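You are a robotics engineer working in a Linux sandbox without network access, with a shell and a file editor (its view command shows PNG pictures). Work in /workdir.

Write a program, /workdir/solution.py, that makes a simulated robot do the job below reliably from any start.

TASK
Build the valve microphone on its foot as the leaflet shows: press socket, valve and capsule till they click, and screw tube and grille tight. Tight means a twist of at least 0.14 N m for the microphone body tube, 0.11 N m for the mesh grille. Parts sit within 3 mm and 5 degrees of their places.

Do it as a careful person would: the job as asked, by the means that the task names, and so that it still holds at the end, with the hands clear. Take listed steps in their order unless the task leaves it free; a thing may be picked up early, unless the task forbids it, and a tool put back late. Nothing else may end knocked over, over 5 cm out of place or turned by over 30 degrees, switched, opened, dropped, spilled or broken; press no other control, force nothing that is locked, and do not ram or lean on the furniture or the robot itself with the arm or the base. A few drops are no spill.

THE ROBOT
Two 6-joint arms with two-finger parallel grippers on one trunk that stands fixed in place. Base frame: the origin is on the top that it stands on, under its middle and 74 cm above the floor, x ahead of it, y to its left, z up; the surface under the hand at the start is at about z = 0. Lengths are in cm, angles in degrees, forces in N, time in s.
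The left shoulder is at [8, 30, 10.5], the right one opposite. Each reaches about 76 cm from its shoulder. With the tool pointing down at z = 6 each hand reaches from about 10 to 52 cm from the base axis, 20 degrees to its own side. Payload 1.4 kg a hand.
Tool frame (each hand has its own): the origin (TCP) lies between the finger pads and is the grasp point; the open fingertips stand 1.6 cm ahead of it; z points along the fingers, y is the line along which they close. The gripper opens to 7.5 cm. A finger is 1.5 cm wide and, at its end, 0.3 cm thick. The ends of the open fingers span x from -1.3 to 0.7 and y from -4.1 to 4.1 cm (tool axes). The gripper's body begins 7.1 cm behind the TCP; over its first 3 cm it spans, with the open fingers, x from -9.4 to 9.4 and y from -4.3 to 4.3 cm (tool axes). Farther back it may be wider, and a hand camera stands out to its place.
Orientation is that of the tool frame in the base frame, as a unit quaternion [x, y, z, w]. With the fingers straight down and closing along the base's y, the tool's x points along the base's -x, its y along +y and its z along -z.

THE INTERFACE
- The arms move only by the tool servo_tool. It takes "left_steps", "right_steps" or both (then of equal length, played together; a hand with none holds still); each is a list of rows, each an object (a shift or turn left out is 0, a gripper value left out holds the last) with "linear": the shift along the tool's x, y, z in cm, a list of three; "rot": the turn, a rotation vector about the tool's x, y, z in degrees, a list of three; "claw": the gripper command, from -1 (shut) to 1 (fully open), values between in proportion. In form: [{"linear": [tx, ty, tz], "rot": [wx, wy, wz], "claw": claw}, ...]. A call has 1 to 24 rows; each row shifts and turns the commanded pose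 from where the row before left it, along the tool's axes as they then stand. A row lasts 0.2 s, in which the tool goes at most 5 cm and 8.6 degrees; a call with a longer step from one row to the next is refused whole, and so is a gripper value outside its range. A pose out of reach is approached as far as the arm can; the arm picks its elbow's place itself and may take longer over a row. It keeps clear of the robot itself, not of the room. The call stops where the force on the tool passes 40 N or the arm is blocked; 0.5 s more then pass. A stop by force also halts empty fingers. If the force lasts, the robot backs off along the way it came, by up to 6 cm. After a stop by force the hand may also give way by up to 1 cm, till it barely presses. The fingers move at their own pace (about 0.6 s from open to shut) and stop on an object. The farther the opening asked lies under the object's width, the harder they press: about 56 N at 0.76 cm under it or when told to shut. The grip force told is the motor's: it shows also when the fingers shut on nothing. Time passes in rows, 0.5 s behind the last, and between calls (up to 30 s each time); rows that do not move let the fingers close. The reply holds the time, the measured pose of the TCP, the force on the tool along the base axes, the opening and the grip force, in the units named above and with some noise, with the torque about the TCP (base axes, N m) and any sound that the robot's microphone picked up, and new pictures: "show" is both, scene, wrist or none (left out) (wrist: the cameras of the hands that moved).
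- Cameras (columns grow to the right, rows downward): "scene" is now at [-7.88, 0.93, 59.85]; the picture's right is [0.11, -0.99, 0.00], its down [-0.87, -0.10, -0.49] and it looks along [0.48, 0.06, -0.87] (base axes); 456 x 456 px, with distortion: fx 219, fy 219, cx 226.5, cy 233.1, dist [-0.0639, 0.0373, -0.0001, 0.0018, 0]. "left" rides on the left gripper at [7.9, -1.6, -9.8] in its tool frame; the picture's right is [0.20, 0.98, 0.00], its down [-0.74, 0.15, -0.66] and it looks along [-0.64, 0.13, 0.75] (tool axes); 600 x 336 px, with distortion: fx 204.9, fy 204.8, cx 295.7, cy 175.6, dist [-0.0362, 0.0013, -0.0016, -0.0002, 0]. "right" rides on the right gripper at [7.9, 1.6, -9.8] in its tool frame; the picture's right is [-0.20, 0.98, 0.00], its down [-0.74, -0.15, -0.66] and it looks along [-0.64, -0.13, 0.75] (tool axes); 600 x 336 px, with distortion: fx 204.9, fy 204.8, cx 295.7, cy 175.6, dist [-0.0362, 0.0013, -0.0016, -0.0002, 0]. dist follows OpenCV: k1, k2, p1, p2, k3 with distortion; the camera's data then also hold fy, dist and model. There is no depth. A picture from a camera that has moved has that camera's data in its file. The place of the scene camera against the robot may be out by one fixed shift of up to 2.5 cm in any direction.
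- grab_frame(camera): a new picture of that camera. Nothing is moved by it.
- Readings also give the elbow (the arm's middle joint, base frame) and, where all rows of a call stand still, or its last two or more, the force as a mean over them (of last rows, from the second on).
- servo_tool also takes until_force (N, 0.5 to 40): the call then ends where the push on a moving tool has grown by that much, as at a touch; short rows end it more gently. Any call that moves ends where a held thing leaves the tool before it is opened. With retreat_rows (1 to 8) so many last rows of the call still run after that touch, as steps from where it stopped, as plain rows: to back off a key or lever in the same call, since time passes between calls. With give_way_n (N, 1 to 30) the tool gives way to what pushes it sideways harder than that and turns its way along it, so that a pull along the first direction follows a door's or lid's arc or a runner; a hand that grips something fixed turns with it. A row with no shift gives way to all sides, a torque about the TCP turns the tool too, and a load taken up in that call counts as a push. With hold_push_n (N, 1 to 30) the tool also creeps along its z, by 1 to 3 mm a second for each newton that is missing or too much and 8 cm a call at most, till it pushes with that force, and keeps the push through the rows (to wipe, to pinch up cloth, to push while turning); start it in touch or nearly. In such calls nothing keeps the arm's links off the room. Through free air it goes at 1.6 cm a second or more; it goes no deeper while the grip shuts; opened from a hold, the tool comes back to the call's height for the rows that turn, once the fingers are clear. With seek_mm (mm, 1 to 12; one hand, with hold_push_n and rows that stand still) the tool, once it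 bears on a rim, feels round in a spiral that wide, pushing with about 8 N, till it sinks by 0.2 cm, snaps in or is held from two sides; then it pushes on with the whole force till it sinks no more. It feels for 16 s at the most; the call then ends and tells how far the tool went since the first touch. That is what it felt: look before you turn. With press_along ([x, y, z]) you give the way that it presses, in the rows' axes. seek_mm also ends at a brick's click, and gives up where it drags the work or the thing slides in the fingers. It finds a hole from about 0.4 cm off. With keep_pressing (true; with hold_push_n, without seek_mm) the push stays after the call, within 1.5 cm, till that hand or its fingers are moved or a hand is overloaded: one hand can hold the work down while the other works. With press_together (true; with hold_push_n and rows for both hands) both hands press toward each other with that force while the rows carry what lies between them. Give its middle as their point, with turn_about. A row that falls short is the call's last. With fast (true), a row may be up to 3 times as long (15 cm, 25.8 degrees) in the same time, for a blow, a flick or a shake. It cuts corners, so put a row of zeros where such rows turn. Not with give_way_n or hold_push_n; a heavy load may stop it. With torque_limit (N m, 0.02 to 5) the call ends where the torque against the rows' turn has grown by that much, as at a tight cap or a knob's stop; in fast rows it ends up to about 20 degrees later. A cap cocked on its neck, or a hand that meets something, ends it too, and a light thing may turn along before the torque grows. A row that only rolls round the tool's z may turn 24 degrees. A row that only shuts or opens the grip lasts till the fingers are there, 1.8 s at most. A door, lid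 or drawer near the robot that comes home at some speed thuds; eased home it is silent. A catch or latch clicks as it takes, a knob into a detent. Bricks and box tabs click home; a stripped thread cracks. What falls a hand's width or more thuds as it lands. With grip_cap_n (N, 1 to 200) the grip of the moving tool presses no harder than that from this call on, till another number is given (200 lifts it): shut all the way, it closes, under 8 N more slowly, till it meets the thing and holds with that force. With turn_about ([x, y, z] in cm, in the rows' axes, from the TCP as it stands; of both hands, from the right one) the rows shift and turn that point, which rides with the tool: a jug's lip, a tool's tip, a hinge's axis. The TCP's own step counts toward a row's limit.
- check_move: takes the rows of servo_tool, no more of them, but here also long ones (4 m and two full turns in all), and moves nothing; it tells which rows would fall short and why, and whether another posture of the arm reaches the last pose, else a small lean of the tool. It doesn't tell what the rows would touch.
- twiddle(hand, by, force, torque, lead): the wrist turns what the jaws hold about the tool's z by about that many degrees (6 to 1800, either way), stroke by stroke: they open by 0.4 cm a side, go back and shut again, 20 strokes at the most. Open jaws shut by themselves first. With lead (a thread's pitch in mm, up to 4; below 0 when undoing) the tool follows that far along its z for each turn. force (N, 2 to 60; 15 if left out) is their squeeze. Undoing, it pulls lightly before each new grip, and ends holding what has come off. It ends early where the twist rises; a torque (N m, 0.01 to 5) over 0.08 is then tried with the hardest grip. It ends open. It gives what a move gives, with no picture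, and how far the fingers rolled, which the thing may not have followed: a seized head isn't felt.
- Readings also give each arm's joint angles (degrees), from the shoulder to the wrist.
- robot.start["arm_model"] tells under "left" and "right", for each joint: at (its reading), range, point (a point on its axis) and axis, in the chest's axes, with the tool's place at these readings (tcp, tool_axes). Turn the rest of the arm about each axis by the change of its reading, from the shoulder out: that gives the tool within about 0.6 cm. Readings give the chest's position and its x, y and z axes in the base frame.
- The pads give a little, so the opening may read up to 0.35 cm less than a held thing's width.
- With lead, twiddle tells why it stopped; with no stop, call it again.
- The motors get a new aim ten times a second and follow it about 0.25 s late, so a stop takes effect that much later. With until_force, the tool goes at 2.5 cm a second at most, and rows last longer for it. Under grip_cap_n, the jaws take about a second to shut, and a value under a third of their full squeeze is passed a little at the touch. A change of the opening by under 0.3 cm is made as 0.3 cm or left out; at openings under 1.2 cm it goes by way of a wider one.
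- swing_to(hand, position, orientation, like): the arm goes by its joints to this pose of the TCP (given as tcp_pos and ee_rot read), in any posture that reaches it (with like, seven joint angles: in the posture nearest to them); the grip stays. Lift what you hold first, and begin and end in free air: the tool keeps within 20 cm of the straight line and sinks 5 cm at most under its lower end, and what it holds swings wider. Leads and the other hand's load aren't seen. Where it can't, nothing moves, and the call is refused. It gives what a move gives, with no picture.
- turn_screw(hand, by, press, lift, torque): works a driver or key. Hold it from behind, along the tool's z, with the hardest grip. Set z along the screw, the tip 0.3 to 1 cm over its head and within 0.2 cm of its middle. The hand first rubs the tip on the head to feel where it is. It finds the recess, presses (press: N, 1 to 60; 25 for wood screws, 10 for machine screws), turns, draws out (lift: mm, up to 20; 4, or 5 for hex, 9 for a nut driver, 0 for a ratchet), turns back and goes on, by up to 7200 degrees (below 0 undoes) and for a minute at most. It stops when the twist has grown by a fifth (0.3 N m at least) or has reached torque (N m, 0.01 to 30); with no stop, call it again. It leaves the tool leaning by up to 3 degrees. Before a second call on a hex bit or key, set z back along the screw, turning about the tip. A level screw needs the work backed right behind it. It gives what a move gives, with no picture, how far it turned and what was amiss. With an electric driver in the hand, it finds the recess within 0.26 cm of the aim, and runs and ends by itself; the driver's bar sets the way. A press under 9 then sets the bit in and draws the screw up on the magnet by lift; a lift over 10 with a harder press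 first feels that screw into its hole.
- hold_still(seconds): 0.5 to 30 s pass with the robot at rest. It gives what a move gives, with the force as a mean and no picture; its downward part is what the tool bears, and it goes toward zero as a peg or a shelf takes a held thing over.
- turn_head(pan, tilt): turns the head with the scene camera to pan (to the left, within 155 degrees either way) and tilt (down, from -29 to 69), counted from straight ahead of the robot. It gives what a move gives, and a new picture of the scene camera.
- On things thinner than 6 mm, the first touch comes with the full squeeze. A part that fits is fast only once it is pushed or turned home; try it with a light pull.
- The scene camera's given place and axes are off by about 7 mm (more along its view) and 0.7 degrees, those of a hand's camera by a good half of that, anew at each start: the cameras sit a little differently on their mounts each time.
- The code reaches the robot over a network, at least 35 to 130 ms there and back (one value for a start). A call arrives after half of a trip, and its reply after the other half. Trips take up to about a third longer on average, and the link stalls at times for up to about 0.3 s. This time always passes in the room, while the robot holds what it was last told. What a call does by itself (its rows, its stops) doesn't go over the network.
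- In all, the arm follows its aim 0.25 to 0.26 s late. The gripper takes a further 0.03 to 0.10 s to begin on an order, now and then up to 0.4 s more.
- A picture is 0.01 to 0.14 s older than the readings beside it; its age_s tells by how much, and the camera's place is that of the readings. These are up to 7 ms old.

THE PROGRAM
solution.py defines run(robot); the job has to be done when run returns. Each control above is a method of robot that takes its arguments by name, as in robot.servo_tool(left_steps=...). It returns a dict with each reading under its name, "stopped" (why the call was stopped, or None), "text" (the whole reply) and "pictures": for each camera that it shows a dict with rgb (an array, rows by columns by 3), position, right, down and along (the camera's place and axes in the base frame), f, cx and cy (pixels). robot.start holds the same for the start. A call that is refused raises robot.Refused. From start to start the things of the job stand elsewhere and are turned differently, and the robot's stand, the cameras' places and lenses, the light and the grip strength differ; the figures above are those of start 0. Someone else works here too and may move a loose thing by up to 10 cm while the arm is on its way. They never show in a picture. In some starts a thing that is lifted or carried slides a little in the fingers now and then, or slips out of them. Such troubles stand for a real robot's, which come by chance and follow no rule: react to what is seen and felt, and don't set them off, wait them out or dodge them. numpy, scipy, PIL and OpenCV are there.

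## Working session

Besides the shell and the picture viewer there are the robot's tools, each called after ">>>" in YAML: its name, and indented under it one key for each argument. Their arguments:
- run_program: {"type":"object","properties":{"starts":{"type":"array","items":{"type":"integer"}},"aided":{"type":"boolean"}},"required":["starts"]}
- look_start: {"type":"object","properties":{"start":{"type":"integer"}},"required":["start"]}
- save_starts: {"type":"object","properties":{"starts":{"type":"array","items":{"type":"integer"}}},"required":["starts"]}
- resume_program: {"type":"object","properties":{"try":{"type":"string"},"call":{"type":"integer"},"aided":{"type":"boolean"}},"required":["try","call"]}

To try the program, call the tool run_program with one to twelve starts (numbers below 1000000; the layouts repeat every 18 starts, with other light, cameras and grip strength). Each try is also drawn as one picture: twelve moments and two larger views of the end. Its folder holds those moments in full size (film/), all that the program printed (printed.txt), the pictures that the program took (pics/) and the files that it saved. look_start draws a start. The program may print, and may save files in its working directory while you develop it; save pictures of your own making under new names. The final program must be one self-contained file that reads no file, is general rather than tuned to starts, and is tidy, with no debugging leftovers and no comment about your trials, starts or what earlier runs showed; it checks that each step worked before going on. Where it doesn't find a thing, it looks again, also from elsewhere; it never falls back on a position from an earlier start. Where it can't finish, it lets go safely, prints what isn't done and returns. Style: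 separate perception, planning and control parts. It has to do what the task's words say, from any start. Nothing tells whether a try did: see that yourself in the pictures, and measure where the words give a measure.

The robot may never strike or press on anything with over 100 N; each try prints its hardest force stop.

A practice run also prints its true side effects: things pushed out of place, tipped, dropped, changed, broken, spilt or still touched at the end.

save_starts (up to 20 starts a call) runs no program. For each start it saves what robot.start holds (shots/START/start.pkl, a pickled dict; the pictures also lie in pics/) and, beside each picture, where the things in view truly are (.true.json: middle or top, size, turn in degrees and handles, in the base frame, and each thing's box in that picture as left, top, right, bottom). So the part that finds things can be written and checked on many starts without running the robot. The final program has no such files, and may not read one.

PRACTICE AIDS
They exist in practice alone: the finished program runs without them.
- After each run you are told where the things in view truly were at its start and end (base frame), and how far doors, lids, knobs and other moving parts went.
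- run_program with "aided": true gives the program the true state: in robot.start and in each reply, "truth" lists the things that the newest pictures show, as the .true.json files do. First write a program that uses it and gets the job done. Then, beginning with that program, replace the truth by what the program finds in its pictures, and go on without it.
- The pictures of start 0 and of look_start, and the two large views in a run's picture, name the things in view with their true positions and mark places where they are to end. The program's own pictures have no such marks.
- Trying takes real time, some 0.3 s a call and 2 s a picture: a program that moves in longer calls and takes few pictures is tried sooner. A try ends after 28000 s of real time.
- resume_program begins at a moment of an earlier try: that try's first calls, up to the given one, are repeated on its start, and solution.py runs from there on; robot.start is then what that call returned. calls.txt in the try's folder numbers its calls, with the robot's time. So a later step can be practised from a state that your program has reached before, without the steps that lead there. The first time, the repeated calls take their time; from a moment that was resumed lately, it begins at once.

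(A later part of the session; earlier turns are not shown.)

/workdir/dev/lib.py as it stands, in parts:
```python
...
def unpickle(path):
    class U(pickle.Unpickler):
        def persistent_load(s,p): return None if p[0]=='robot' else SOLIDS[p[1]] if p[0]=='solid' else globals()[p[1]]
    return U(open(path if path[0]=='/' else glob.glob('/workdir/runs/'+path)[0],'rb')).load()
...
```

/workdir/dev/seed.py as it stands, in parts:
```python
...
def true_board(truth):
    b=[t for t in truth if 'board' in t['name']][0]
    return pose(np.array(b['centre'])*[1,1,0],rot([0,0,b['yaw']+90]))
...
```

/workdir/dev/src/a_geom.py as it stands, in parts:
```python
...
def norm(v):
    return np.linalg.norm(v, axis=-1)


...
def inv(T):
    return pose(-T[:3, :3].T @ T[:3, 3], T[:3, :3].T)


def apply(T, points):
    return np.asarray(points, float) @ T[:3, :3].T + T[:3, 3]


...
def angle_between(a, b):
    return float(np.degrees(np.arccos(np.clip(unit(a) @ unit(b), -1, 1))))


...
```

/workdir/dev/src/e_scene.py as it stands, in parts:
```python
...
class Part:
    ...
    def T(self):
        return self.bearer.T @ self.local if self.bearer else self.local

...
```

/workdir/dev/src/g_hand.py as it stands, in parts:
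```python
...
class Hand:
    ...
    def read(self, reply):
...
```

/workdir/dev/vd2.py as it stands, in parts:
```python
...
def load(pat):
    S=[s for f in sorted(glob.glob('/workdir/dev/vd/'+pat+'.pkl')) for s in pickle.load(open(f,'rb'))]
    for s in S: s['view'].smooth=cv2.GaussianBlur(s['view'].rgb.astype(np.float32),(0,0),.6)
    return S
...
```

```bash
cd /workdir; cat dev/src/e_find.py dev/src/e_scene.py | tail -c +29501; cat dev/src/c_view2.py dev/src/c_view3.py
```

```text
# ======================================================================================================
# Perception: telling the parts from the ground by colour
# ======================================================================================================

FELT_COLOUR = np.array([65, 78, 106])

# Each paint is a mix of shades, in a picture balanced on the felt. A shade holds its share, its three tones and their
# standard deviations, all in hundredths.
PAINTS = {
    "felt": [(90, -44, -6, 0, 7, 2, 17), (10, -34, -6, -35, 12, 3, 30)],
    "wood": [(89, 46, 5, 57, 6, 2, 17), (8, 31, 2, 80, 8, 2, 12), (3, 42, 2, 10, 16, 3, 31)],
    "iron": [(86, 5, -3, -34, 5, 2, 24), (14, -14, -6, -75, 12, 2, 41)],
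    "steel": [(57, 5, -3, 25, 7, 2, 41), (36, -34, -7, -41, 16, 2, 27), (7, 31, 1, -3, 9, 2, 25)],
    "can": [(70, 1, -2, 26, 7, 2, 36), (18, -22, -11, -44, 15, 5, 25), (12, 7, -29, -58, 15, 7, 22)],
    "brass": [(31, 79, 17, -9, 13, 4, 40), (29, 109, 26, -45, 10, 4, 47), (26, 131, 35, -54, 13, 4, 31),
              (15, 38, 6, -12, 21, 5, 56)],
    "satin": [(47, 68, 14, 19, 7, 2, 27), (20, 51, 7, -11, 12, 4, 25), (16, 17, 5, -54, 18, 4, 23),
              (12, 37, 10, 78, 14, 4, 23), (6, 126, 23, -102, 21, 9, 27)],
    "red": [(59, 51, -49, -65, 16, 7, 22), (41, 86, -64, -76, 12, 5, 22)],
    "band": [(60, 63, -5, -10, 13, 8, 30), (40, 48, -15, -76, 26, 11, 30)],
    "white": [(89, 13, 1, 57, 7, 2, 26), (11, -5, -2, -9, 9, 2, 23)],
    "black": [(74, -1, -4, -63, 17, 3, 29), (26, 65, 8, -58, 25, 6, 29)],
    "glass": [(78, 2, -1, -8, 8, 2, 23), (22, -14, -3, -18, 9, 2, 21)],
    "mirror": [(75, 1, -5, 0, 14, 4, 29), (25, -37, -6, -31, 13, 2, 19)],
    "orange": [(78, 140, 6, 10, 8, 3, 20), (22, 119, 1, -12, 15, 3, 27)],
    "any": [(100, 30, 0, 0, 70, 25, 80)],
}


def tones_of(colours):
    """How warm, how green and how light the colours are."""
    red, green, blue = np.moveaxis(np.log((colours + 10) / 90), -1, 0)
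    return np.array([red - blue, green - (red + blue) / 2, (red + green + blue) / 3], np.float32)


def likelihood(paints, tones):
    total = 0
    for shade in np.array([shade for paint in paints for shade in PAINTS[paint]], np.float32) / 100:
        squares = sum(((tone - mean) / sigma) ** 2 for tone, mean, sigma in zip(tones, shade[1:4], shade[4:]))
        total = total + shade[0] / shade[4:].prod() * np.exp(-0.5 * np.minimum(squares, 60))
    return total / len(paints)


Weights = collections.namedtuple("Weights", "evidence most seen whole")


class Canvas:
    """A view whose camera is settled, and what each of its pixels should show: felt, wood, a known thing or anything."""

    def __init__(self, view, scene):
        self.view, self.layers = copy.copy(view), {}
        self.view.guess = Guess(view.T)
        pixels = np.stack(np.meshgrid(np.arange(0, view.size[0], 2.0), np.arange(0, view.size[1], 2.0)), -1)
        shape, back = pixels.shape[:2], inv(scene.board)
        self.rays = view.rays(pixels)
        reach = np.minimum((BOARD_TOP - view.eye[2]) / np.minimum(self.rays[:, 2], -1e-3), 150)
        ground = view.eye + self.rays * reach[:, None]
        robot = np.any([blocker.hides(ground, view.eye) for blocker in view.blockers], axis=0)
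        self.open = ~ndimage.binary_dilation(robot.reshape(shape))
        on_board = apply(back, ground)
        plain = ~np.any([thing.hides(on_board, apply(back, view.eye), 1.3) for thing in (LEAFLET, BESIDE_BOARD)], axis=0)
        plain &= scene.on_table(ground) & (reach < 150)
        beyond = (np.abs(on_board) - FELT_HALF)[:, :2].max(1)
        grounds = {"felt": beyond < 0.4, "wood": beyond > -0.4, "steel": LETTERING.distance(on_board) < 0}
        self.grounds = {paint: (where & plain).reshape(shape) for paint, where in grounds.items()}
        colours = view.smooth[::2, ::2][self.grounds["felt"] & self.open]
        self.gain = np.ones(3)
        if len(colours) > 150 and np.percentile(blueness(colours), 80) > 0:
            hue = blueness(colours)
            self.gain = FELT_COLOUR / np.median(colours[hue > np.percentile(hue, 80) - 0.13], axis=0)

    def add(self, name, item):
        """Puts in a thing whose place is known."""
        back, solid, eye = np.linalg.inv(item.T), item.solid, self.view.eye
        near = np.flatnonzero(norm(np.cross(self.rays, item.middle - eye)) < np.hypot(solid.radius, solid.length / 2))
        depth = np.full(len(self.rays), np.inf)
        depth[near] = solid.cast(np.tile(apply(back, eye), (len(near), 1)), self.rays[near] @ back[:3, :3].T)[0]
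        self.layers[name] = Item(solid, Guess(item.guess.T), item.squash), depth.reshape(self.open.shape)

    def blockers(self, name):
        return self.view.blockers + [item for other, (item, _) in self.layers.items() if other != name]

    def evidence(self, name, points, paints):
        """For points of the named part: how much better the paints explain their colours than what else would show
        there, how much that could be at the most, and whether they are in sight."""
        view = self.view
        pixels = view.project(points)
        seen = (view.depth(points) > 1) & ((pixels > 1) & (pixels < view.size - 3)).all(-1)
        column, row = np.rint(pixels[seen] / 2).astype(int).T
        colours = view.smooth[tuple(np.rint(pixels[seen]).astype(int).T[::-1])]
        tones, glare = tones_of(colours * self.gain), np.median(colours, axis=1) > 235
        visible, distances = self.open[row, column] & ~glare, norm(points[seen] - view.eye)
        alike = np.zeros(len(row), bool)
        behind = [([paint], where[row, column]) for paint, where in self.grounds.items()]
        for other, (item, depth) in self.layers.items():
            if other != name:
                visible &= distances < depth[row, column]
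                behind.append((item.solid.colours, depth[row, column] < np.inf))
                alike |= behind[-1][1]
        ground, known = np.zeros(len(row)), np.zeros(len(row), bool)
        for shown, here in behind:
            if here.any():
                ground[here] += likelihood(shown, tones[:, here])
                known |= here
        anything = likelihood(["any"], tones)
        odds = np.log((likelihood(paints, tones) + 0.04 * anything) / (ground + np.where(known, 0.2, 1) * anything))
        most = np.select([alike, known], [0.8, 3], 0.6)
        found = np.zeros((3, len(points)))
        found[:, seen] = np.array([odds.clip(np.where(alike, -0.8, -3), most), most, np.ones(len(row))]) * visible
        return found

    def weigh(self, name, poses, spacing):
        """For each pose of the named part, the Weights summed over its face. A near view counts for more."""
        solid = SOLIDS[name].closed()
        points, normals, runs, areas = solid.skin(spacing)
        placed = carried(poses, points)
        facing = (unit(self.view.eye - placed) * (normals @ poses[:, :3, :3].transpose(0, 2, 1))).sum(-1)
        sums = np.zeros((4, len(poses)))
        for paint in solid.colours:
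            which, point = np.nonzero((facing > 0.15) & np.array([own == paint for own in solid.paints])[runs])
            weights = facing[which, point] * areas[point]
            sums += [np.bincount(which, weights * values, len(poses))
                     for values in (*self.evidence(name, placed[which, point], [paint]), 1)]
        return sums * np.minimum(30 / norm(poses[:, :3, 3] - self.view.eye), 2) ** 2
# ======================================================================================================
# Perception: which way round the valve is
# ======================================================================================================

VALVE_MIDDLE = 2.65
VALVE_REVERSED = pose(2 * VALVE_MIDDLE * Z, rot(180 * X))

# What speaks for the mirrored dome and against the dull base: in any view, and the more the end faces the camera.
# The columns are the end's warmth, its light and its dark shades, and the grain of each tone along and across the axis.
DOME_SIGNS = np.array([[1.1, 3.7, 2.2, 2.5, 1.7, 5.5, 2.5, 2.3, -1.1],
                       [-16.4, 6.6, 4.9, 0.4, 0.2, -0.3, 0.5, 0.2, -0.0]])


def end_looks(view, T):
    """The looks of the valve's two ends against those of its body, and how far the top end faces the camera."""
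    axis, middle = T[:3, 2], apply(T, Z * VALVE_MIDDLE)
    side, grid = unit(np.cross(axis, middle - view.eye)), np.mgrid[-0.7:0.71:0.14, -0.7:0.71:0.14][..., None]
    disc, patches, looks = np.hypot(*grid[..., 0]) < 0.72, [], []
    for centre in middle + np.outer([0, 2, -2], axis):
        patches.append(tones_of(view.colours(view.project(
            centre + grid[0] * np.cross(side, unit(centre - view.eye)) + grid[1] * side))))
    for patch in patches[1:]:
        warm, _, light = patch[:, disc] - np.median(patches[0][:, disc], axis=1)[:, None]
        grain = np.sqrt(np.square(np.gradient(patch, axis=(1, 2)))[..., disc].mean(-1))
        looks.append(np.r_[warm.mean(), np.percentile(light, [85, 10]), np.log(grain + [0.004, 0.002, 0.005]).ravel()])
    return looks[0], looks[1], axis @ unit(view.eye - middle)


def dome_odds(canvas, T):
    """By one near and free view, the log odds that the valve is the way round that the pose says."""
    view, core = canvas.view, apply(T, np.outer([0.2, 1.3, 2.6, 4, 5], Z))
    if (norm(core[2] - view.eye) > 36 or not view.shows(core, 6).all()
            or any(blocker.hides(core, view.eye).any() for blocker in canvas.blockers("valve"))):
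        return 0
    top, bottom, facing = end_looks(view, T)
    odds = DOME_SIGNS[0] @ (top - bottom) + facing * DOME_SIGNS[1] @ (top + bottom)
    return np.clip(odds / 2, -3, 3) * (abs(facing) < 0.93)
```

```bash
cd /workdir; cat dev/src/c_view.py dev/src/b_solid.py
```

```text
# ======================================================================================================
# Perception: fitting known shapes to the edges in pictures
# ======================================================================================================

FIXED = np.zeros((6, 0))


class Guess:
    """A pose in its parent's frame that may be off. Each column of the spread is a twist of one standard deviation."""

    def __init__(self, local, spread=FIXED, parent=None):
        self.start, self.local, self.spread, self.parent = local, local, spread, parent
        self.steps, self.doubt = np.zeros(spread.shape[1]), np.eye(spread.shape[1])

    @property
    def T(self):
        return self.parent.T @ self.local if self.parent else self.local

    @property
    def covariance(self):
        return self.spread @ self.doubt @ self.spread.T

    def chain(self):
        return [self] + (self.parent.chain() if self.parent else [])

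    def twists(self):
        return np.kron(np.eye(2), self.parent.T[:3, :3]) @ self.spread if self.parent else self.spread

    def move_to(self, steps):
        self.steps, self.local = steps, nudged(self.start, self.spread @ steps)


def root_of(covariance):
    values, vectors = np.linalg.eigh(covariance)
    return (vectors * np.sqrt(np.maximum(values, 0)))[:, values > 1e-10]


class View:
    """A picture, its lens, and where its camera was."""

    def __init__(self, picture, guess):
        self.rgb = picture["rgb"]
        self.smooth = cv2.GaussianBlur(self.rgb.astype(np.float32), (0, 0), 0.6)
        self.size = np.array(self.rgb.shape[1::-1])
        self.focal = np.array([picture["f"], picture.get("fy", picture["f"])], float)
        self.centre = np.array([picture["cx"], picture["cy"]], float)
        self.distortion = np.array(picture.get("dist", np.zeros(5)), float)
        self.guess = guess

    @property
    def T(self):
        return self.guess.T

    @property
    def eye(self):
        return self.T[:3, 3]

    def depth(self, points):
        T = self.T
        return (points - T[:3, 3]) @ T[:3, 2]

    def project(self, points):
        T = self.T
        local = (points - T[:3, 3]) @ T[:3, :3]
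        depth = np.maximum(local[..., 2], 1e-3)
        x, y = local[..., 0] / depth, local[..., 1] / depth
        k1, k2, p1, p2, k3 = self.distortion
        square = np.minimum(x * x + y * y, 4.5)
        gain = 1 + square * (k1 + square * (k2 + square * k3))
        bent = [x * gain + 2 * p1 * x * y + p2 * (square + 2 * x * x),
                y * gain + 2 * p2 * x * y + p1 * (square + 2 * y * y)]
        return np.stack(bent, -1) * self.focal + self.centre

    def rays(self, pixels):
        matrix = np.array([[self.focal[0], 0, self.centre[0]], [0, self.focal[1], self.centre[1]], [0, 0, 1]])
        flat = cv2.undistortPointsIter(np.asarray(pixels, float).reshape(-1, 1, 2), matrix, self.distortion,
                                       None, None, (3, 20, 1e-3)).reshape(-1, 2)
        return unit(np.column_stack([flat, np.ones(len(flat))])) @ self.T[:3, :3].T

    def on_plane(self, pixels, height):
        rays = self.rays(pixels)
        return self.eye + rays * ((height - self.eye[2]) / np.minimum(rays[:, 2:], -1e-3))

    def shows(self, points, border=3):
        pixels = self.project(points)
        return (self.depth(points) > 1) & (pixels > border).all(-1) & (pixels < self.size - 1 - border).all(-1)

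    def colours(self, pixels):
        grid = pixels.reshape(len(pixels), -1, 2).astype(np.float32)
        found = cv2.remap(self.smooth, grid, None, cv2.INTER_LINEAR, borderMode=cv2.BORDER_REPLICATE)
        return found.reshape(*pixels.shape[:-1], 3)


def blueness(colours):
    return (colours[..., 2] - colours[..., 0]) / (colours[..., 2] + colours[..., 0] + 10)


def any_step(before, change, after):
    """How plain a step of colour is. A mere change of shade counts less than one of hue."""
    level = (before + after) / 2
    shade = (change * unit(level)).sum(-1)
    return np.sqrt(np.maximum((change * change).sum(-1) - 0.88 * shade ** 2, 0)) / (norm(level) + 30)


def felt_step(before, change, after):
    """How plainly the blue felt gives way to wood."""
    fits = (blueness(before) > blueness(after) + 0.15) & (blueness(before) > -0.11) & (after[..., 0] > before[..., 0])
    return fits * (change[..., 0] - change[..., 2]) / (norm(before + after) / 2 + 30) / 2


class EdgeSearch:
    """The steps of colour found across the edges of one item in one view, up to some pixels to either side."""

    def __init__(self, view, item, points, tangents, weights, reach):
        self.view, self.item, self.points = view, item, points
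        self.pixels = view.project(points)
        forward = unit(view.project(points + 0.02 * tangents) - self.pixels)
        self.normals = forward[:, ::-1] * [-1, 1]
        offsets = np.arange(-reach - 3, reach + 3.1, 0.5)
        lines = self.pixels[:, None] + offsets[:, None] * self.normals[:, None]
        colours = sum(view.colours(lines + k * forward[:, None]) for k in (-1, 0, 1)) / 3
        plain = item.step(colours[:, :-12], colours[:, 7:-5] - colours[:, 5:-7], colours[:, 12:])
        left, middle, right = plain[:, :-2], plain[:, 1:-1], plain[:, 2:]
        peaks = np.where((middle >= left) & (middle > right), middle, 0)
        places = offsets[7:-7] + 0.25 * (left - right) / np.minimum(left - 2 * middle + right, -1e-9)
        best = np.argsort(-peaks, axis=1)[:, :6]
        self.offsets = np.take_along_axis(places, best, 1).clip(-reach, reach)
        excess = np.maximum(np.take_along_axis(peaks, best, 1) - 0.006, 0)
        self.strengths = excess / (excess + 0.025)
        self.weights = weights
        self.slopes = np.stack([((view.project(points + 1e-3 * e) - self.pixels) * self.normals).sum(1) * 1e3
                                for e in np.eye(3)], 1)

    def jacobian(self, guess):
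        twist = np.hstack([self.slopes, np.radians(np.cross(self.points - guess.T[:3, 3], self.slopes))])
        return twist @ guess.twists()

    def matches(self, predicted, blur):
        """For edges expected at these offsets: the offsets of the steps that suit them, and how well they do."""
        suit = self.strengths * np.exp(-0.5 * ((self.offsets - predicted[:, None]) / blur) ** 2)
        total = suit.sum(1)
        return (suit * self.offsets).sum(1) / (total + 1e-9), np.minimum(total, 1)


class Item:
    """A solid at a guessed pose, perhaps squashed."""

    step = staticmethod(any_step)

    def __init__(self, solid, guess, squash=np.eye(4)):
        self.solid, self.guess, self.squash = solid, guess, squash

    @property
    def T(self):
        return self.guess.T @ self.squash

    @property
    def middle(self):
        return apply(self.T, Z * self.solid.length / 2)

    def edges(self, view):
        T = self.T
        spacing = max(norm(self.middle - view.eye), 6) * 3 / view.focal[0]
        points, tangents, weights = self.solid.edges(apply(np.linalg.inv(T), view.eye), spacing)
        return apply(T, points), tangents @ T[:3, :3].T, weights

    def hides(self, points, eye):
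        back = np.linalg.inv(self.T)
        return self.solid.hides(apply(back, points), apply(back, eye))


def search_edges(view, item, blockers, reach):
    points, tangents, weights = item.edges(view)
    seen = view.shows(points)
    for blocker in blockers:
        if blocker is not item and seen.any():
            seen[seen] = ~blocker.hides(points[seen], view.eye)
    return EdgeSearch(view, item, points[seen], tangents[seen], weights[seen], reach) if seen.sum() > 3 else None


def adjust(sightings, reaches):
    """Moves the guessed poses of views and items till the items' edges lie on steps of colour.

    A sighting is a view, an item and the things that may hide it. Returns each item's support: the mean suit of its
    edges, and how much edge there was to judge by.
    """
    guesses = list({id(g): g for view, item, _ in sightings for g in view.guess.chain() + item.guess.chain()}.values())
    ends = np.cumsum([0] + [len(g.steps) for g in guesses])
    slots = {id(g): slice(a, b) for g, a, b in zip(guesses, ends, ends[1:])}
    support = {item: np.zeros(2) for _, item, _ in sightings}
    for reach in reaches:
        searches = [s for s in (search_edges(*sighting, reach) for sighting in sightings) if s]
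        jacobians = []
        for search in searches:
            J = np.zeros((len(search.points), ends[-1]))
            for sign, end in ((1, search.item.guess), (-1, search.view.guess)):
                for guess in end.chain():
                    J[:, slots[id(guess)]] += sign * search.jacobian(guess)
            jacobians.append(J)
        steps, change = np.concatenate([g.steps for g in guesses]), np.zeros(ends[-1])
        for blur in np.geomspace(reach / 2.2, max(reach / 5, 0.6), 5):
            stiffness, pull = np.eye(ends[-1]), -steps
            for search, J in zip(searches, jacobians):
                target, suit = search.matches(J @ change, blur)
                weighted = J.T * (search.weights * suit / (suit + 0.25) / (1 + 1.6 * blur * blur))
                stiffness, pull = stiffness + weighted @ J, pull + weighted @ target
            change = np.linalg.solve(stiffness, pull)
        doubt = np.linalg.inv(stiffness)
        for guess in guesses:
            slot = slots[id(guess)]
            guess.move_to((steps + change)[slot])
            guess.doubt = doubt[slot, slot]
    for search, J in zip(searches, jacobians):
        support[search.item] += [search.weights @ search.matches(J @ change, 0.7)[1], search.weights.sum()]
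    return {item: (total / max(amount, 1), amount) for item, (total, amount) in support.items()}


class Felt:
    """The outline of the kit board's blue top."""

    step = staticmethod(felt_step)

    def __init__(self, guess):
        self.guess = guess
        corners = np.array([[-1, -1, 0], [1, -1, 0], [1, 1, 0], [-1, 1, 0], [-1, -1, 0]]) * FELT_HALF + Z * BOARD_TOP
        sides = [(a, b, int(norm(b - a) / 0.4)) for a, b in zip(corners, corners[1:])]
        self.points = np.vstack([a + (b - a) * (np.arange(n)[:, None] + 0.5) / n for a, b, n in sides])
        self.tangents = np.vstack([np.tile(unit(b - a), (n, 1)) for a, b, n in sides])

    def edges(self, view):
        points, tangents = apply(self.guess.T, self.points), self.tangents @ self.guess.T[:3, :3].T
        lengths = norm(view.project(points + 0.4 * tangents) - view.project(points))
        return points, tangents, np.minimum(lengths / 3, 1.5)


class Fingers:
    """A gripper as its own camera sees it."""

    step = staticmethod(any_step)

    def __init__(self, guess, width):
        self.guess, self.width = guess, width
        shift = [0, width / 2, 0]
        self.hulls = [Convex((FINGER_POINTS[chosen] + shift) * [1, side, 1]) for side in (1, -1)
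                      for chosen in (FINGER_POINTS[:, 2] >= -1.2, FINGER_POINTS[:, 2] <= -1.2)]
        self.hulls.append(box([-9.4, -6.5, -10], [1.0, 6.5, -6.4]))

    def edges(self, view):
        points, tangents = [], []
        for side in (1, -1):
            wire = (FINGER_OUTLINE + [0, self.width / 2, 0]) * [1, side, 1]
            for a, b in zip(wire, wire[1:]):
                count = max(int(norm(b - a) / 0.2), 2)
                points += [a + (b - a) * (k + 0.5) / count for k in range(count)]
                tangents += [unit(b - a)] * count
        T = self.guess.T
        return apply(T, points), np.array(tangents) @ T[:3, :3].T, np.ones(len(points))

    def hides(self, points, eye):
        back = inv(self.guess.T)
        return np.any([hull.hides(apply(back, points), apply(back, eye)) for hull in self.hulls], axis=0)
# ======================================================================================================
# Shapes
# ======================================================================================================


class Solid:
    """A turned part. Its outline runs from the axis at the bottom, round the outside, to the axis at the top.

    A row holds a corner's radius and height, how plainly that corner shows as an edge, and the paint from there on.
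    """

    def __init__(self, *outline, inside=None):
        self.inside = inside
        self.corners = np.array([row[:2] for row in outline], float)
        self.plain = np.array([row[2] for row in outline], float)
        self.paints = [row[3] for row in outline[:-1]]
        self.colours = sorted(set(self.paints) - {None})
        self.runs = np.diff(self.corners, axis=0)
        self.normals = unit(self.runs[:, ::-1] * [1, -1])
        self.sides = np.vstack([self.normals[:1], self.normals, self.normals[-1:]])
        self.radius, self.length = self.corners.max(0)
        self.bulk = []
        for (r0, low), (r1, high) in zip(self.corners, self.corners[1:]):
            if high > low and self.bulk and 0 <= self.bulk[-1][0] - max(r0, r1) < 0.3:
                self.bulk[-1][2] = high
            elif high > low:
                self.bulk.append([max(r0, r1), low, high])

    @staticmethod
    def _spun(flat, angles):
        return np.column_stack([flat[:, 0] * np.cos(angles), flat[:, 0] * np.sin(angles), flat[:, 1]])

    def _counts(self, spacing):
        return np.ceil(2 * np.pi * self.corners[:, 0] / spacing).astype(int)

    def _along_outline(self, spacing):
        counts = np.ceil(norm(self.runs) / spacing).astype(int)
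        index = np.repeat(np.arange(len(counts)), counts)
        share = np.concatenate([(np.arange(n) + 0.5) / n for n in counts])
        return index, self.corners[index] + share[:, None] * self.runs[index], (norm(self.runs) / counts)[index]

    def edges(self, eye, spacing):
        """Points, tangents and weights of the creases and outlines seen from the eye, in own axes."""
        index = np.repeat(np.arange(len(self.corners)), self._counts(spacing))
        angles = np.concatenate([np.arange(n) * 2 * np.pi / max(n, 1) for n in self._counts(spacing)])
        creases = self._spun(self.corners[index], angles)
        facing = [(self._spun(self.sides[index + k], angles) * (eye - creases)).sum(1) for k in (0, 1)]
        plain = np.where(facing[0] * facing[1] < 0, 1.0, self.plain[index])
        index, angles, creases, plain = (a[plain > 0] for a in (index, angles, creases, plain))
        crease_normals = self._spun(unit(self.sides[index] + self.sides[index + 1]), angles)
        crease_tangents = np.column_stack([-np.sin(angles), np.cos(angles), 0 * angles])
        run, flat, lengths = self._along_outline(spacing)
        normal = self.normals[run]
        with np.errstate(divide="ignore", invalid="ignore"):
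            cosine = ((flat - [0, eye[2]]) * normal).sum(1) / (normal[:, 0] * norm(eye[:2]))
        grazed = np.tile(np.flatnonzero((np.abs(cosine) < 1) & (normal[:, 0] > 0)), 2)
        turn = np.arctan2(eye[1], eye[0]) + np.arccos(cosine[grazed]) * np.repeat([1, -1], len(grazed) // 2)
        limbs, limb_normals = self._spun(flat[grazed], turn), self._spun(normal[grazed], turn)
        points, normals = np.vstack([creases, limbs]), np.vstack([crease_normals, limb_normals])
        tangents = np.vstack([crease_tangents, unit(np.cross(limb_normals, limbs - eye))])
        weights = np.r_[plain, lengths[grazed] / spacing]
        seen = ~self.hides(points + 0.02 * normals, eye)
        found = points[seen], tangents[seen], weights[seen]
        if self.inside:
            return tuple(np.concatenate(pair) for pair in zip(found, self.inside.edges(eye, 1.5 * spacing)))
        return found

    def cast(self, origins, directions):
        """How far along each ray the surface is first met, and on which run of the outline."""
        across, up = self.normals.T
        p, d = origins[..., None], directions[..., None]
        level = (self.corners[:-1] * self.normals).sum(1) - up * p[..., 2, :]
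        a = across ** 2 * (d[..., 0, :] ** 2 + d[..., 1, :] ** 2) - (up * d[..., 2, :]) ** 2
        b = across ** 2 * (p[..., 0, :] * d[..., 0, :] + p[..., 1, :] * d[..., 1, :]) + up * d[..., 2, :] * level
        c = across ** 2 * (p[..., 0, :] ** 2 + p[..., 1, :] ** 2) - level ** 2
        square = b * b - a * c
        a = np.where(np.abs(a) < 1e-12, 1e-12, a)
        nearest = np.full(square.shape, np.inf)
        for sign in (1, -1):
            t = (-b + sign * np.sqrt(np.maximum(square, 0))) / a
            r = np.hypot(p[..., 0, :] + t * d[..., 0, :], p[..., 1, :] + t * d[..., 1, :]) - self.corners[:-1, 0]
            z = p[..., 2, :] + t * d[..., 2, :] - self.corners[:-1, 1]
            share = (r * self.runs[:, 0] + z * self.runs[:, 1]) / (self.runs ** 2).sum(1)
            met = (t > 0) & (share >= 0) & (share <= 1) & (np.abs(r * across + z * up) < 1e-3)
            nearest = np.where(met, np.minimum(nearest, t), nearest)
        return nearest.min(-1), nearest.argmin(-1)

    def hides(self, points, eye):
        """Which of the points this solid hides from the eye, all in its own axes."""
        towards, middle = unit(eye - points), Z * self.length / 2
        near = norm(np.cross(middle - points, towards)) < np.hypot(self.radius, self.length / 2)
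        hidden = np.zeros(len(points), bool)
        hidden[near] = self.cast(points[near], towards[near])[0] < norm(eye - points[near])
        return hidden

    def skin(self, spacing):
        """Points spread over the surface: the points, their normals, their runs and the area that each stands for."""
        run, flat, lengths = self._along_outline(spacing)
        counts = np.ceil(2 * np.pi * flat[:, 0] / spacing).astype(int)
        index = np.repeat(np.arange(len(run)), counts)
        angles = np.concatenate([(np.arange(n) + k % 2 / 2) * 2 * np.pi / n for k, n in enumerate(counts)])
        areas = (2 * np.pi * flat[:, 0] * lengths / counts)[index]
        return self._spun(flat[index], angles), self._spun(self.normals[run[index]], angles), run[index], areas

    def closed(self):
        """The painted outside alone, its open ends covered."""
        rows = [(*corner, 0, paint) for corner, paint in zip(self.corners, self.paints) if paint]
        last = self.corners[self.paints.index(rows[0][3]) + len(rows)]
        rows = [(0, rows[0][1], 0, rows[0][3])] * bool(rows[0][0]) + rows + [(*last, 0, rows[-1][3])] * bool(last[0])
        return Solid(*rows, (0, last[1], 0, None))


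class Convex:
    """The convex hull of some points."""

    def __init__(self, points):
        self.planes = np.unique(ConvexHull(points).equations.round(6), axis=0)

    def _heights(self, points):
        return points @ self.planes[:, :3].T + self.planes[:, 3]

    def distance(self, points):
        return self._heights(points).max(-1)

    def hides(self, points, eye, margin=0.12):
        start, end = self._heights(eye) - margin, self._heights(points) - margin
        crossing = start / np.where(start == end, 1e-9, start - end)
        enter = np.where(start > 0, np.where(end < 0, crossing, np.inf), 0).max(-1)
        return enter < np.where((start <= 0) & (end > 0), crossing, 1).min(-1)


class Balls:
    def __init__(self, middles, radii):
        self.middles, self.radii = middles, radii

    def distance(self, points):
        squares = (points ** 2).sum(-1)[..., None] - 2 * points @ self.middles.T + (self.middles ** 2).sum(-1)
        return (np.sqrt(np.maximum(squares, 0)) - self.radii).min(-1)

    def hides(self, points, eye):
        middles = self.middles - eye
        reach = np.clip(unit(points - eye) @ middles.T, 0, norm(points - eye)[:, None])
        gaps = (middles ** 2).sum(1) - 2 * reach * (unit(points - eye) @ middles.T) + reach ** 2
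        return (gaps < self.radii ** 2).any(1)


def box(low, high):
    return Convex(np.array(list(itertools.product(*zip(low, high))), float))
```

```bash
cd /workdir/dev; cat dm.py; python dm.py 031_start59 "[36,37,38,39]" 380 && cp /tmp/a.png /tmp/a1.png; python dm.py 031_start69 "[32,33,34,35]" 380 && cp /tmp/a.png /tmp/a2.png; python dm.py 031_start62 "[35,36,37,38]" 380 && cp /tmp/a.png /tmp/a3.png; python -c "
import cv2,numpy as np
ims=[cv2.imread(f'/tmp/a{i}.png') for i in (1,2,3)]; print([i.shape for i in ims]); cv2.imwrite('/tmp/a.png',np.vstack(ims))"
```

```text
import sys,glob,cv2,numpy as np
d=glob.glob('/workdir/runs/'+sys.argv[1])[0]; n=int(sys.argv[3]) if len(sys.argv)>3 else 300; cols=1200//n
ims=[cv2.resize(cv2.imread(f'{d}/d/{k:03d}.jpg'),(n,n),interpolation=cv2.INTER_AREA) for k in eval(sys.argv[2])]
M=np.zeros(((len(ims)+cols-1)//cols*n,min(cols,len(ims))*n,3),np.uint8)
for k,i in enumerate(ims): M[k//cols*n:k//cols*n+n,k%cols*n:k%cols*n+n]=i
cv2.imwrite('/tmp/a.png',M)
[(760, 1140, 3), (760, 1140, 3), (760, 1140, 3)]
```

View /tmp/a.png

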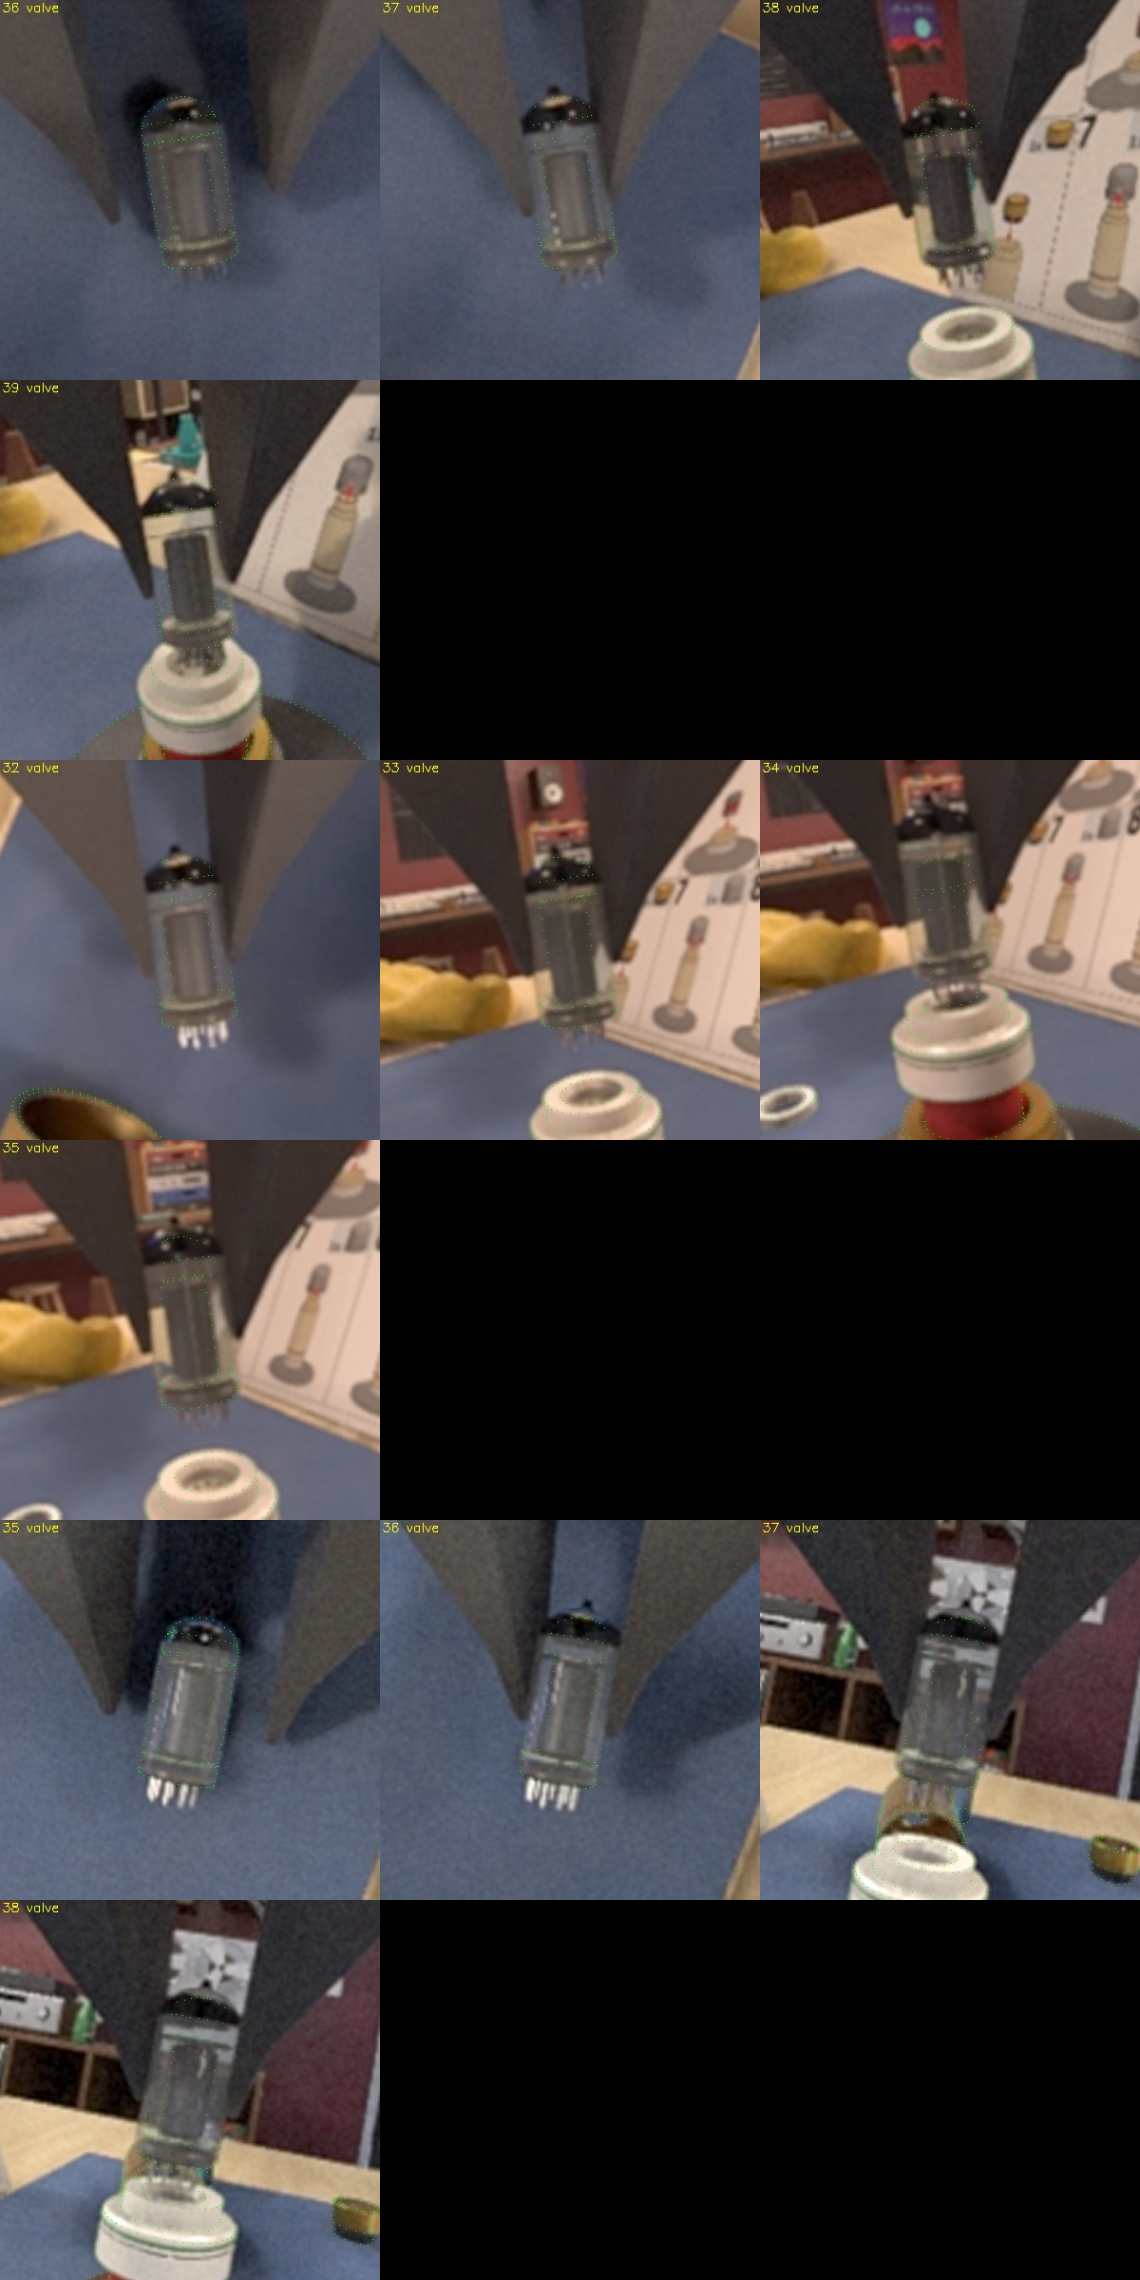

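```bash
cd /workdir/dev; export OMP_NUM_THREADS=1; cat seed.py | head -30; python - <<'E'
import pickle
L=pickle.load(open('/workdir/runs/031_start59/log.pkl','rb'))
for t in L[185][2]['truth']: print(t)
E
cat > sl.py <<'E'
"""true place of held parts in the tool's axes, call by call: shows real slides"""
exec(open('lib.py').read())
for d in sorted(glob.glob('/workdir/runs/'+sys.argv[1])):
    if not os.path.exists(d+'/rec'): continue
    L=pickle.load(open(d+'/log.pkl','rb')); tb=true_board([t for l in L for t in l[2].get('truth',[]) if 'board' in t['name']])
    prev=None
    for f in sorted(glob.glob(d+'/rec/*.pkl')):
        j,s,c,t=unpickle(f); p=next((p for p in j.scene.parts.values() if p.held),None)
        if p is None or t[p.name] is None: prev=None; continue
        m=apply(inv(p.bearer.T),apply(j.scene.board@inv(tb),t[p.name]['centre'])); e=apply(p.local,Z*p.solid.length/2)
        ref=prev if prev is not None else e
        if norm(m-ref)>.35: print(d[-11:],f[-7:-4],p.name,'first' if prev is None else '','true change',m-ref,'down in tool',-p.bearer.T[2,:3],'tilt',t[p.name]['tilt'],'%.0f'%angle_between(p.T[:3,2],Z),'w',p.bearer.width)
        prev=m
E
grep -q "def true_board" seed.py || sed -i '2i def true_board(truth):\n    b=[t for t in truth if "board" in t["name"]][0]\n    return pose(np.array(b["centre"])*[1,1,0],rot([0,0,b["yaw"]+90]))' sl.py; python sl.py '0[23][16]_*' | awk '{c[$1]++; if (c[$1]<9) print}'
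```

```text
TRUE_NAMES={'microphone foot':'foot','output transformer':'transformer','valve socket':'socket','glass valve':'valve','microphone body tube':'tube','microphone capsule':'capsule','mesh grille':'grille','foam pop shield':'foam'}
def true_board(truth):
    b=[t for t in truth if 'board' in t['name']][0]
    return pose(np.array(b['centre'])*[1,1,0],rot([0,0,b['yaw']+90]))
def seed_from_truth(sc,shots,truth,tb,verbose=False,only=None):
    """poses of parts from the true middles, bearings by edge search"""
    M=sc.board@inv(tb); views=[]
    for s in shots:
        v=sc.view(s,0.05); adjust([(v,l,v.blockers) for l in sc.landmarks()],(4,2))
        v.guess=Guess(v.T); views.append(v)
    for t in sorted([t for t in truth if t['name'] in TRUE_NAMES],key=lambda t:-max(t['size'])):
        p=sc.parts[TRUE_NAMES[t['name']]]; c=apply(M,t['centre']); tilt=t.get('tilt',0); L=p.solid.length
        if only and p.name not in only: continue
        if p.name=='valve': L=5.2-0.6
        others=[Item(q.solid,Guess(q.T)) for q in sc.standing() if q is not p]
        vs=[v for v in views if v.shows(c,10)]; best=[]
        for b in (range(0,360,15 if tilt>60 else 45) if tilt>3 else [0]):
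            a=np.sin(np.radians(tilt))*heading(b)+np.cos(np.radians(tilt))*Z; T=along(c-a*L/2,a)
            sig=[.3,.3,.05,0,0,0] if tilt<=3 else [.3,.3,.05,1,1,8] if tilt>85 and p.name in('tube','valve') else [.3,.3,.2,6,6,6]
            it=Item(p.solid,Guess(T,p.spread(T,sig)))
            su=adjust([(v,it,v.blockers+others) for v in vs],(4,2))[it]; best.append((su[0],b,it,sig))
        best.sort(key=lambda e:-e[0]); su,b,it,sig=best[0]
        su=adjust([(v,it,v.blockers+others) for v in vs],(4,2,2))[it]
        p.put(it.guess.T,None,np.array(sig)/3,np.array(sig)/5)
        if verbose: print(f'{p.name:12s} tilt {tilt:5.1f} suit {su[0]:.2f} n {su[1]:4.0f} 2nd',[(round(float(e[0]),2),e[1]) for e in best[:4]],'off',p.middle-c,'axis',p.T[:3,2],'bear %.0f'%bearing(p.T[:3,2]))
    return views
{'name': 'microphone foot', 'centre': [31.6, 10.2, 3.2], 'size': [11.6, 11.6, 4.1], 'yaw': -14.0, 'tilt': 0, 'foot_top_z': [1.1, 5.2]}
{'name': 'output transformer', 'centre': [31.6, 10.2, 5.7], 'size': [2.6, 2.6, 2.8], 'yaw': -135.0, 'tilt': 0, 'foot_top_z': [4.3, 7.1]}
{'name': 'foam pop shield', 'centre': [17.1, 17.3, 3.5], 'size': [5.8, 5.8, 5.5], 'yaw': -39.0, 'tilt': 18, 'foot_top_z': [-0.4, 7.4]}
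{'name': 'valve socket', 'centre': [31.6, 10.2, 7.3], 'size': [3.5, 3.5, 1.8], 'yaw': 7.0, 'tilt': 0, 'foot_top_z': [6.4, 8.1]}
{'name': 'glass valve', 'centre': [31.7, 10.4, 11.0], 'size': [2.1, 2.1, 5.2], 'yaw': -130.0, 'tilt': 20, 'foot_top_z': [8.1, 13.8]}
{'name': 'microphone body tube', 'centre': [31.0, -7.9, 6.3], 'size': [4.7, 4.7, 10.3], 'yaw': -91.0, 'tilt': 0, 'foot_top_z': [1.1, 11.4]}
{'name': 'microphone capsule', 'centre': [16.8, -2.9, 1.1], 'size': [3.3, 3.3, 2.2], 'yaw': 69.0, 'tilt': 2, 'foot_top_z': [0.0, 2.3]}
{'name': 'mesh grille', 'centre': [37.7, -21.5, 3.5], 'size': [4.7, 4.7, 4.7], 'yaw': 162.0, 'tilt': 0, 'foot_top_z': [1.1, 5.8]}
{'name': 'microphone kit board', 'centre': [30.8, 7.9, 0.8], 'size': [66.0, 25.0, 1.6], 'yaw': -90.0, 'tilt': 0, 'foot_top_z': [0.0, 1.6]}
{'name': 'microphone leaflet', 'centre': [53.9, 7.9, 13.3], 'size': [42.0, 19.3, 26.5], 'yaw': -90.0, 'tilt': 0, 'foot_top_z': [0.0, 26.5]}
{'name': 'yellow kids t-shirt', 'centre': [31.2, 52.7, 2.7], 'corners': [[20.3, 53.0, 0.3], [38.0, 42.0, 4.4], [44.6, 50.6, 0.6], [27.8, 65.2, 0.5]], 'top_z': 8.7, 'own_corners': [[24.3, 54.2, 0.1], [37.8, 63.7, 0.7], [38.8, 50.0, 0.2], [31.0, 51.4, 0.1]], 'lies_open': 0.2, 'neck': [37.4, 49.9, 0.6]}
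/026_start2 030 valve first true change [ 0.29 -0.27  0.09] down in tool [-0.56 -0.01  0.83] tilt 90 90 w 1.98
/026_start2 047 tube first true change [ 0.3   0.15 -0.23] down in tool [0.66 0.09 0.75] tilt 89 89 w 4.62
/026_start2 048 tube  true change [-0.29 -0.22  0.12] down in tool [-0.73  0.    0.68] tilt 1 0 w 4.62
/026_start3 090 grille first true change [ 0.45 -0.04  0.57] down in tool [ 0.53 -0.    0.85] tilt 0 0 w 4.51
/026_start3 116 foam first true change [-0.34 -0.04 -0.15] down in tool [0.5  0.01 0.86] tilt 1 2 w 5.25
/026_start6 023 valve first true change [ 0.83 -0.1  -0.13] down in tool [-0.1  -0.05  0.99] tilt 90 94 w 1.97
/026_start6 031 valve first true change [-0.51  0.16 -0.38] down in tool [-0.56 -0.01  0.83] tilt 90 90 w 1.99
031_start54 024 valve first true change [-0.19 -0.06 -0.29] down in tool [-0.04  0.01  1.  ] tilt 90 90 w 1.99
031_start54 109 capsule  true change [ 0.15 -0.39  0.19] down in tool [ 0.5  -0.01  0.86] tilt 1 2 w 3.09
031_start54 110 capsule  true change [-0.06  0.43 -0.02] down in tool [0.51 0.02 0.86] tilt 1 1 w 3.09
031_start54 147 capsule  true change [0.32 0.18 0.04] down in tool [0.77 0.01 0.64] tilt 14 0 w 3.08
031_start54 153 capsule  true change [ 0.14 -0.37  0.22] down in tool [ 0.61 -0.01  0.79] tilt 1 1 w 3.09
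031_start54 163 capsule  true change [ 0.21  0.29 -0.  ] down in tool [ 0.62 -0.01  0.78] tilt 1 1 w 3.08
031_start58 035 valve  true change [ 0.39  0.07 -0.1 ] down in tool [ 0.84 -0.    0.55] tilt 1 0 w 1.97
031_start59 038 valve  true change [ 0.28  0.05 -0.22] down in tool [ 0.71 -0.01  0.7 ] tilt 3 0 w 1.98
031_start59 040 valve  true change [-0.16  0.01 -1.04] down in tool [ 0.54 -0.    0.84] tilt 63 3 w 1.98
031_start59 061 valve  true change [-0.16  0.09 -0.33] down in tool [0.86 0.01 0.51] tilt 12 1 w 1.98
031_start62 039 valve  true change [-0.36  0.05 -0.03] down in tool [0.79 0.   0.61] tilt 3 0 w 1.99
031_start64 042 valve  true change [ 0.26 -0.01  0.26] down in tool [0.83 0.01 0.56] tilt 1 1 w 1.97
031_start64 122 foam first true change [0.81 0.04 1.22] down in tool [0.62 0.01 0.78] tilt 1 2 w 5.36
031_start69 033 valve  true change [ 0.32  0.05 -0.16] down in tool [ 0.73 -0.    0.69] tilt 2 0 w 1.97
031_start69 044 valve  true change [-0.23 -0.25 -0.08] down in tool [0.86 0.03 0.51] tilt 12 1 w 1.97
031_start69 045 valve  true change [0.24 0.49 0.17] down in tool [0.85 0.02 0.52] tilt 10 1 w 1.97
031_start69 048 valve  true change [0.23 0.56 0.22] down in tool [0.85 0.01 0.52] tilt 11 0 w 1.97
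031_start69 049 valve  true change [-0.12 -0.36 -0.13] down in tool [0.86 0.01 0.52] tilt 11 1 w 1.97
031_start69 051 valve  true change [0.08 0.5  0.13] down in tool [0.85 0.   0.53] tilt 10 0 w 1.97
031_start69 053 valve  true change [-0.07 -0.37 -0.1 ] down in tool [0.86 0.04 0.5 ] tilt 12 2 w 1.97
031_start69 054 valve  true change [0.17 0.7  0.14] down in tool [0.85 0.   0.53] tilt 10 0 w 1.97
```

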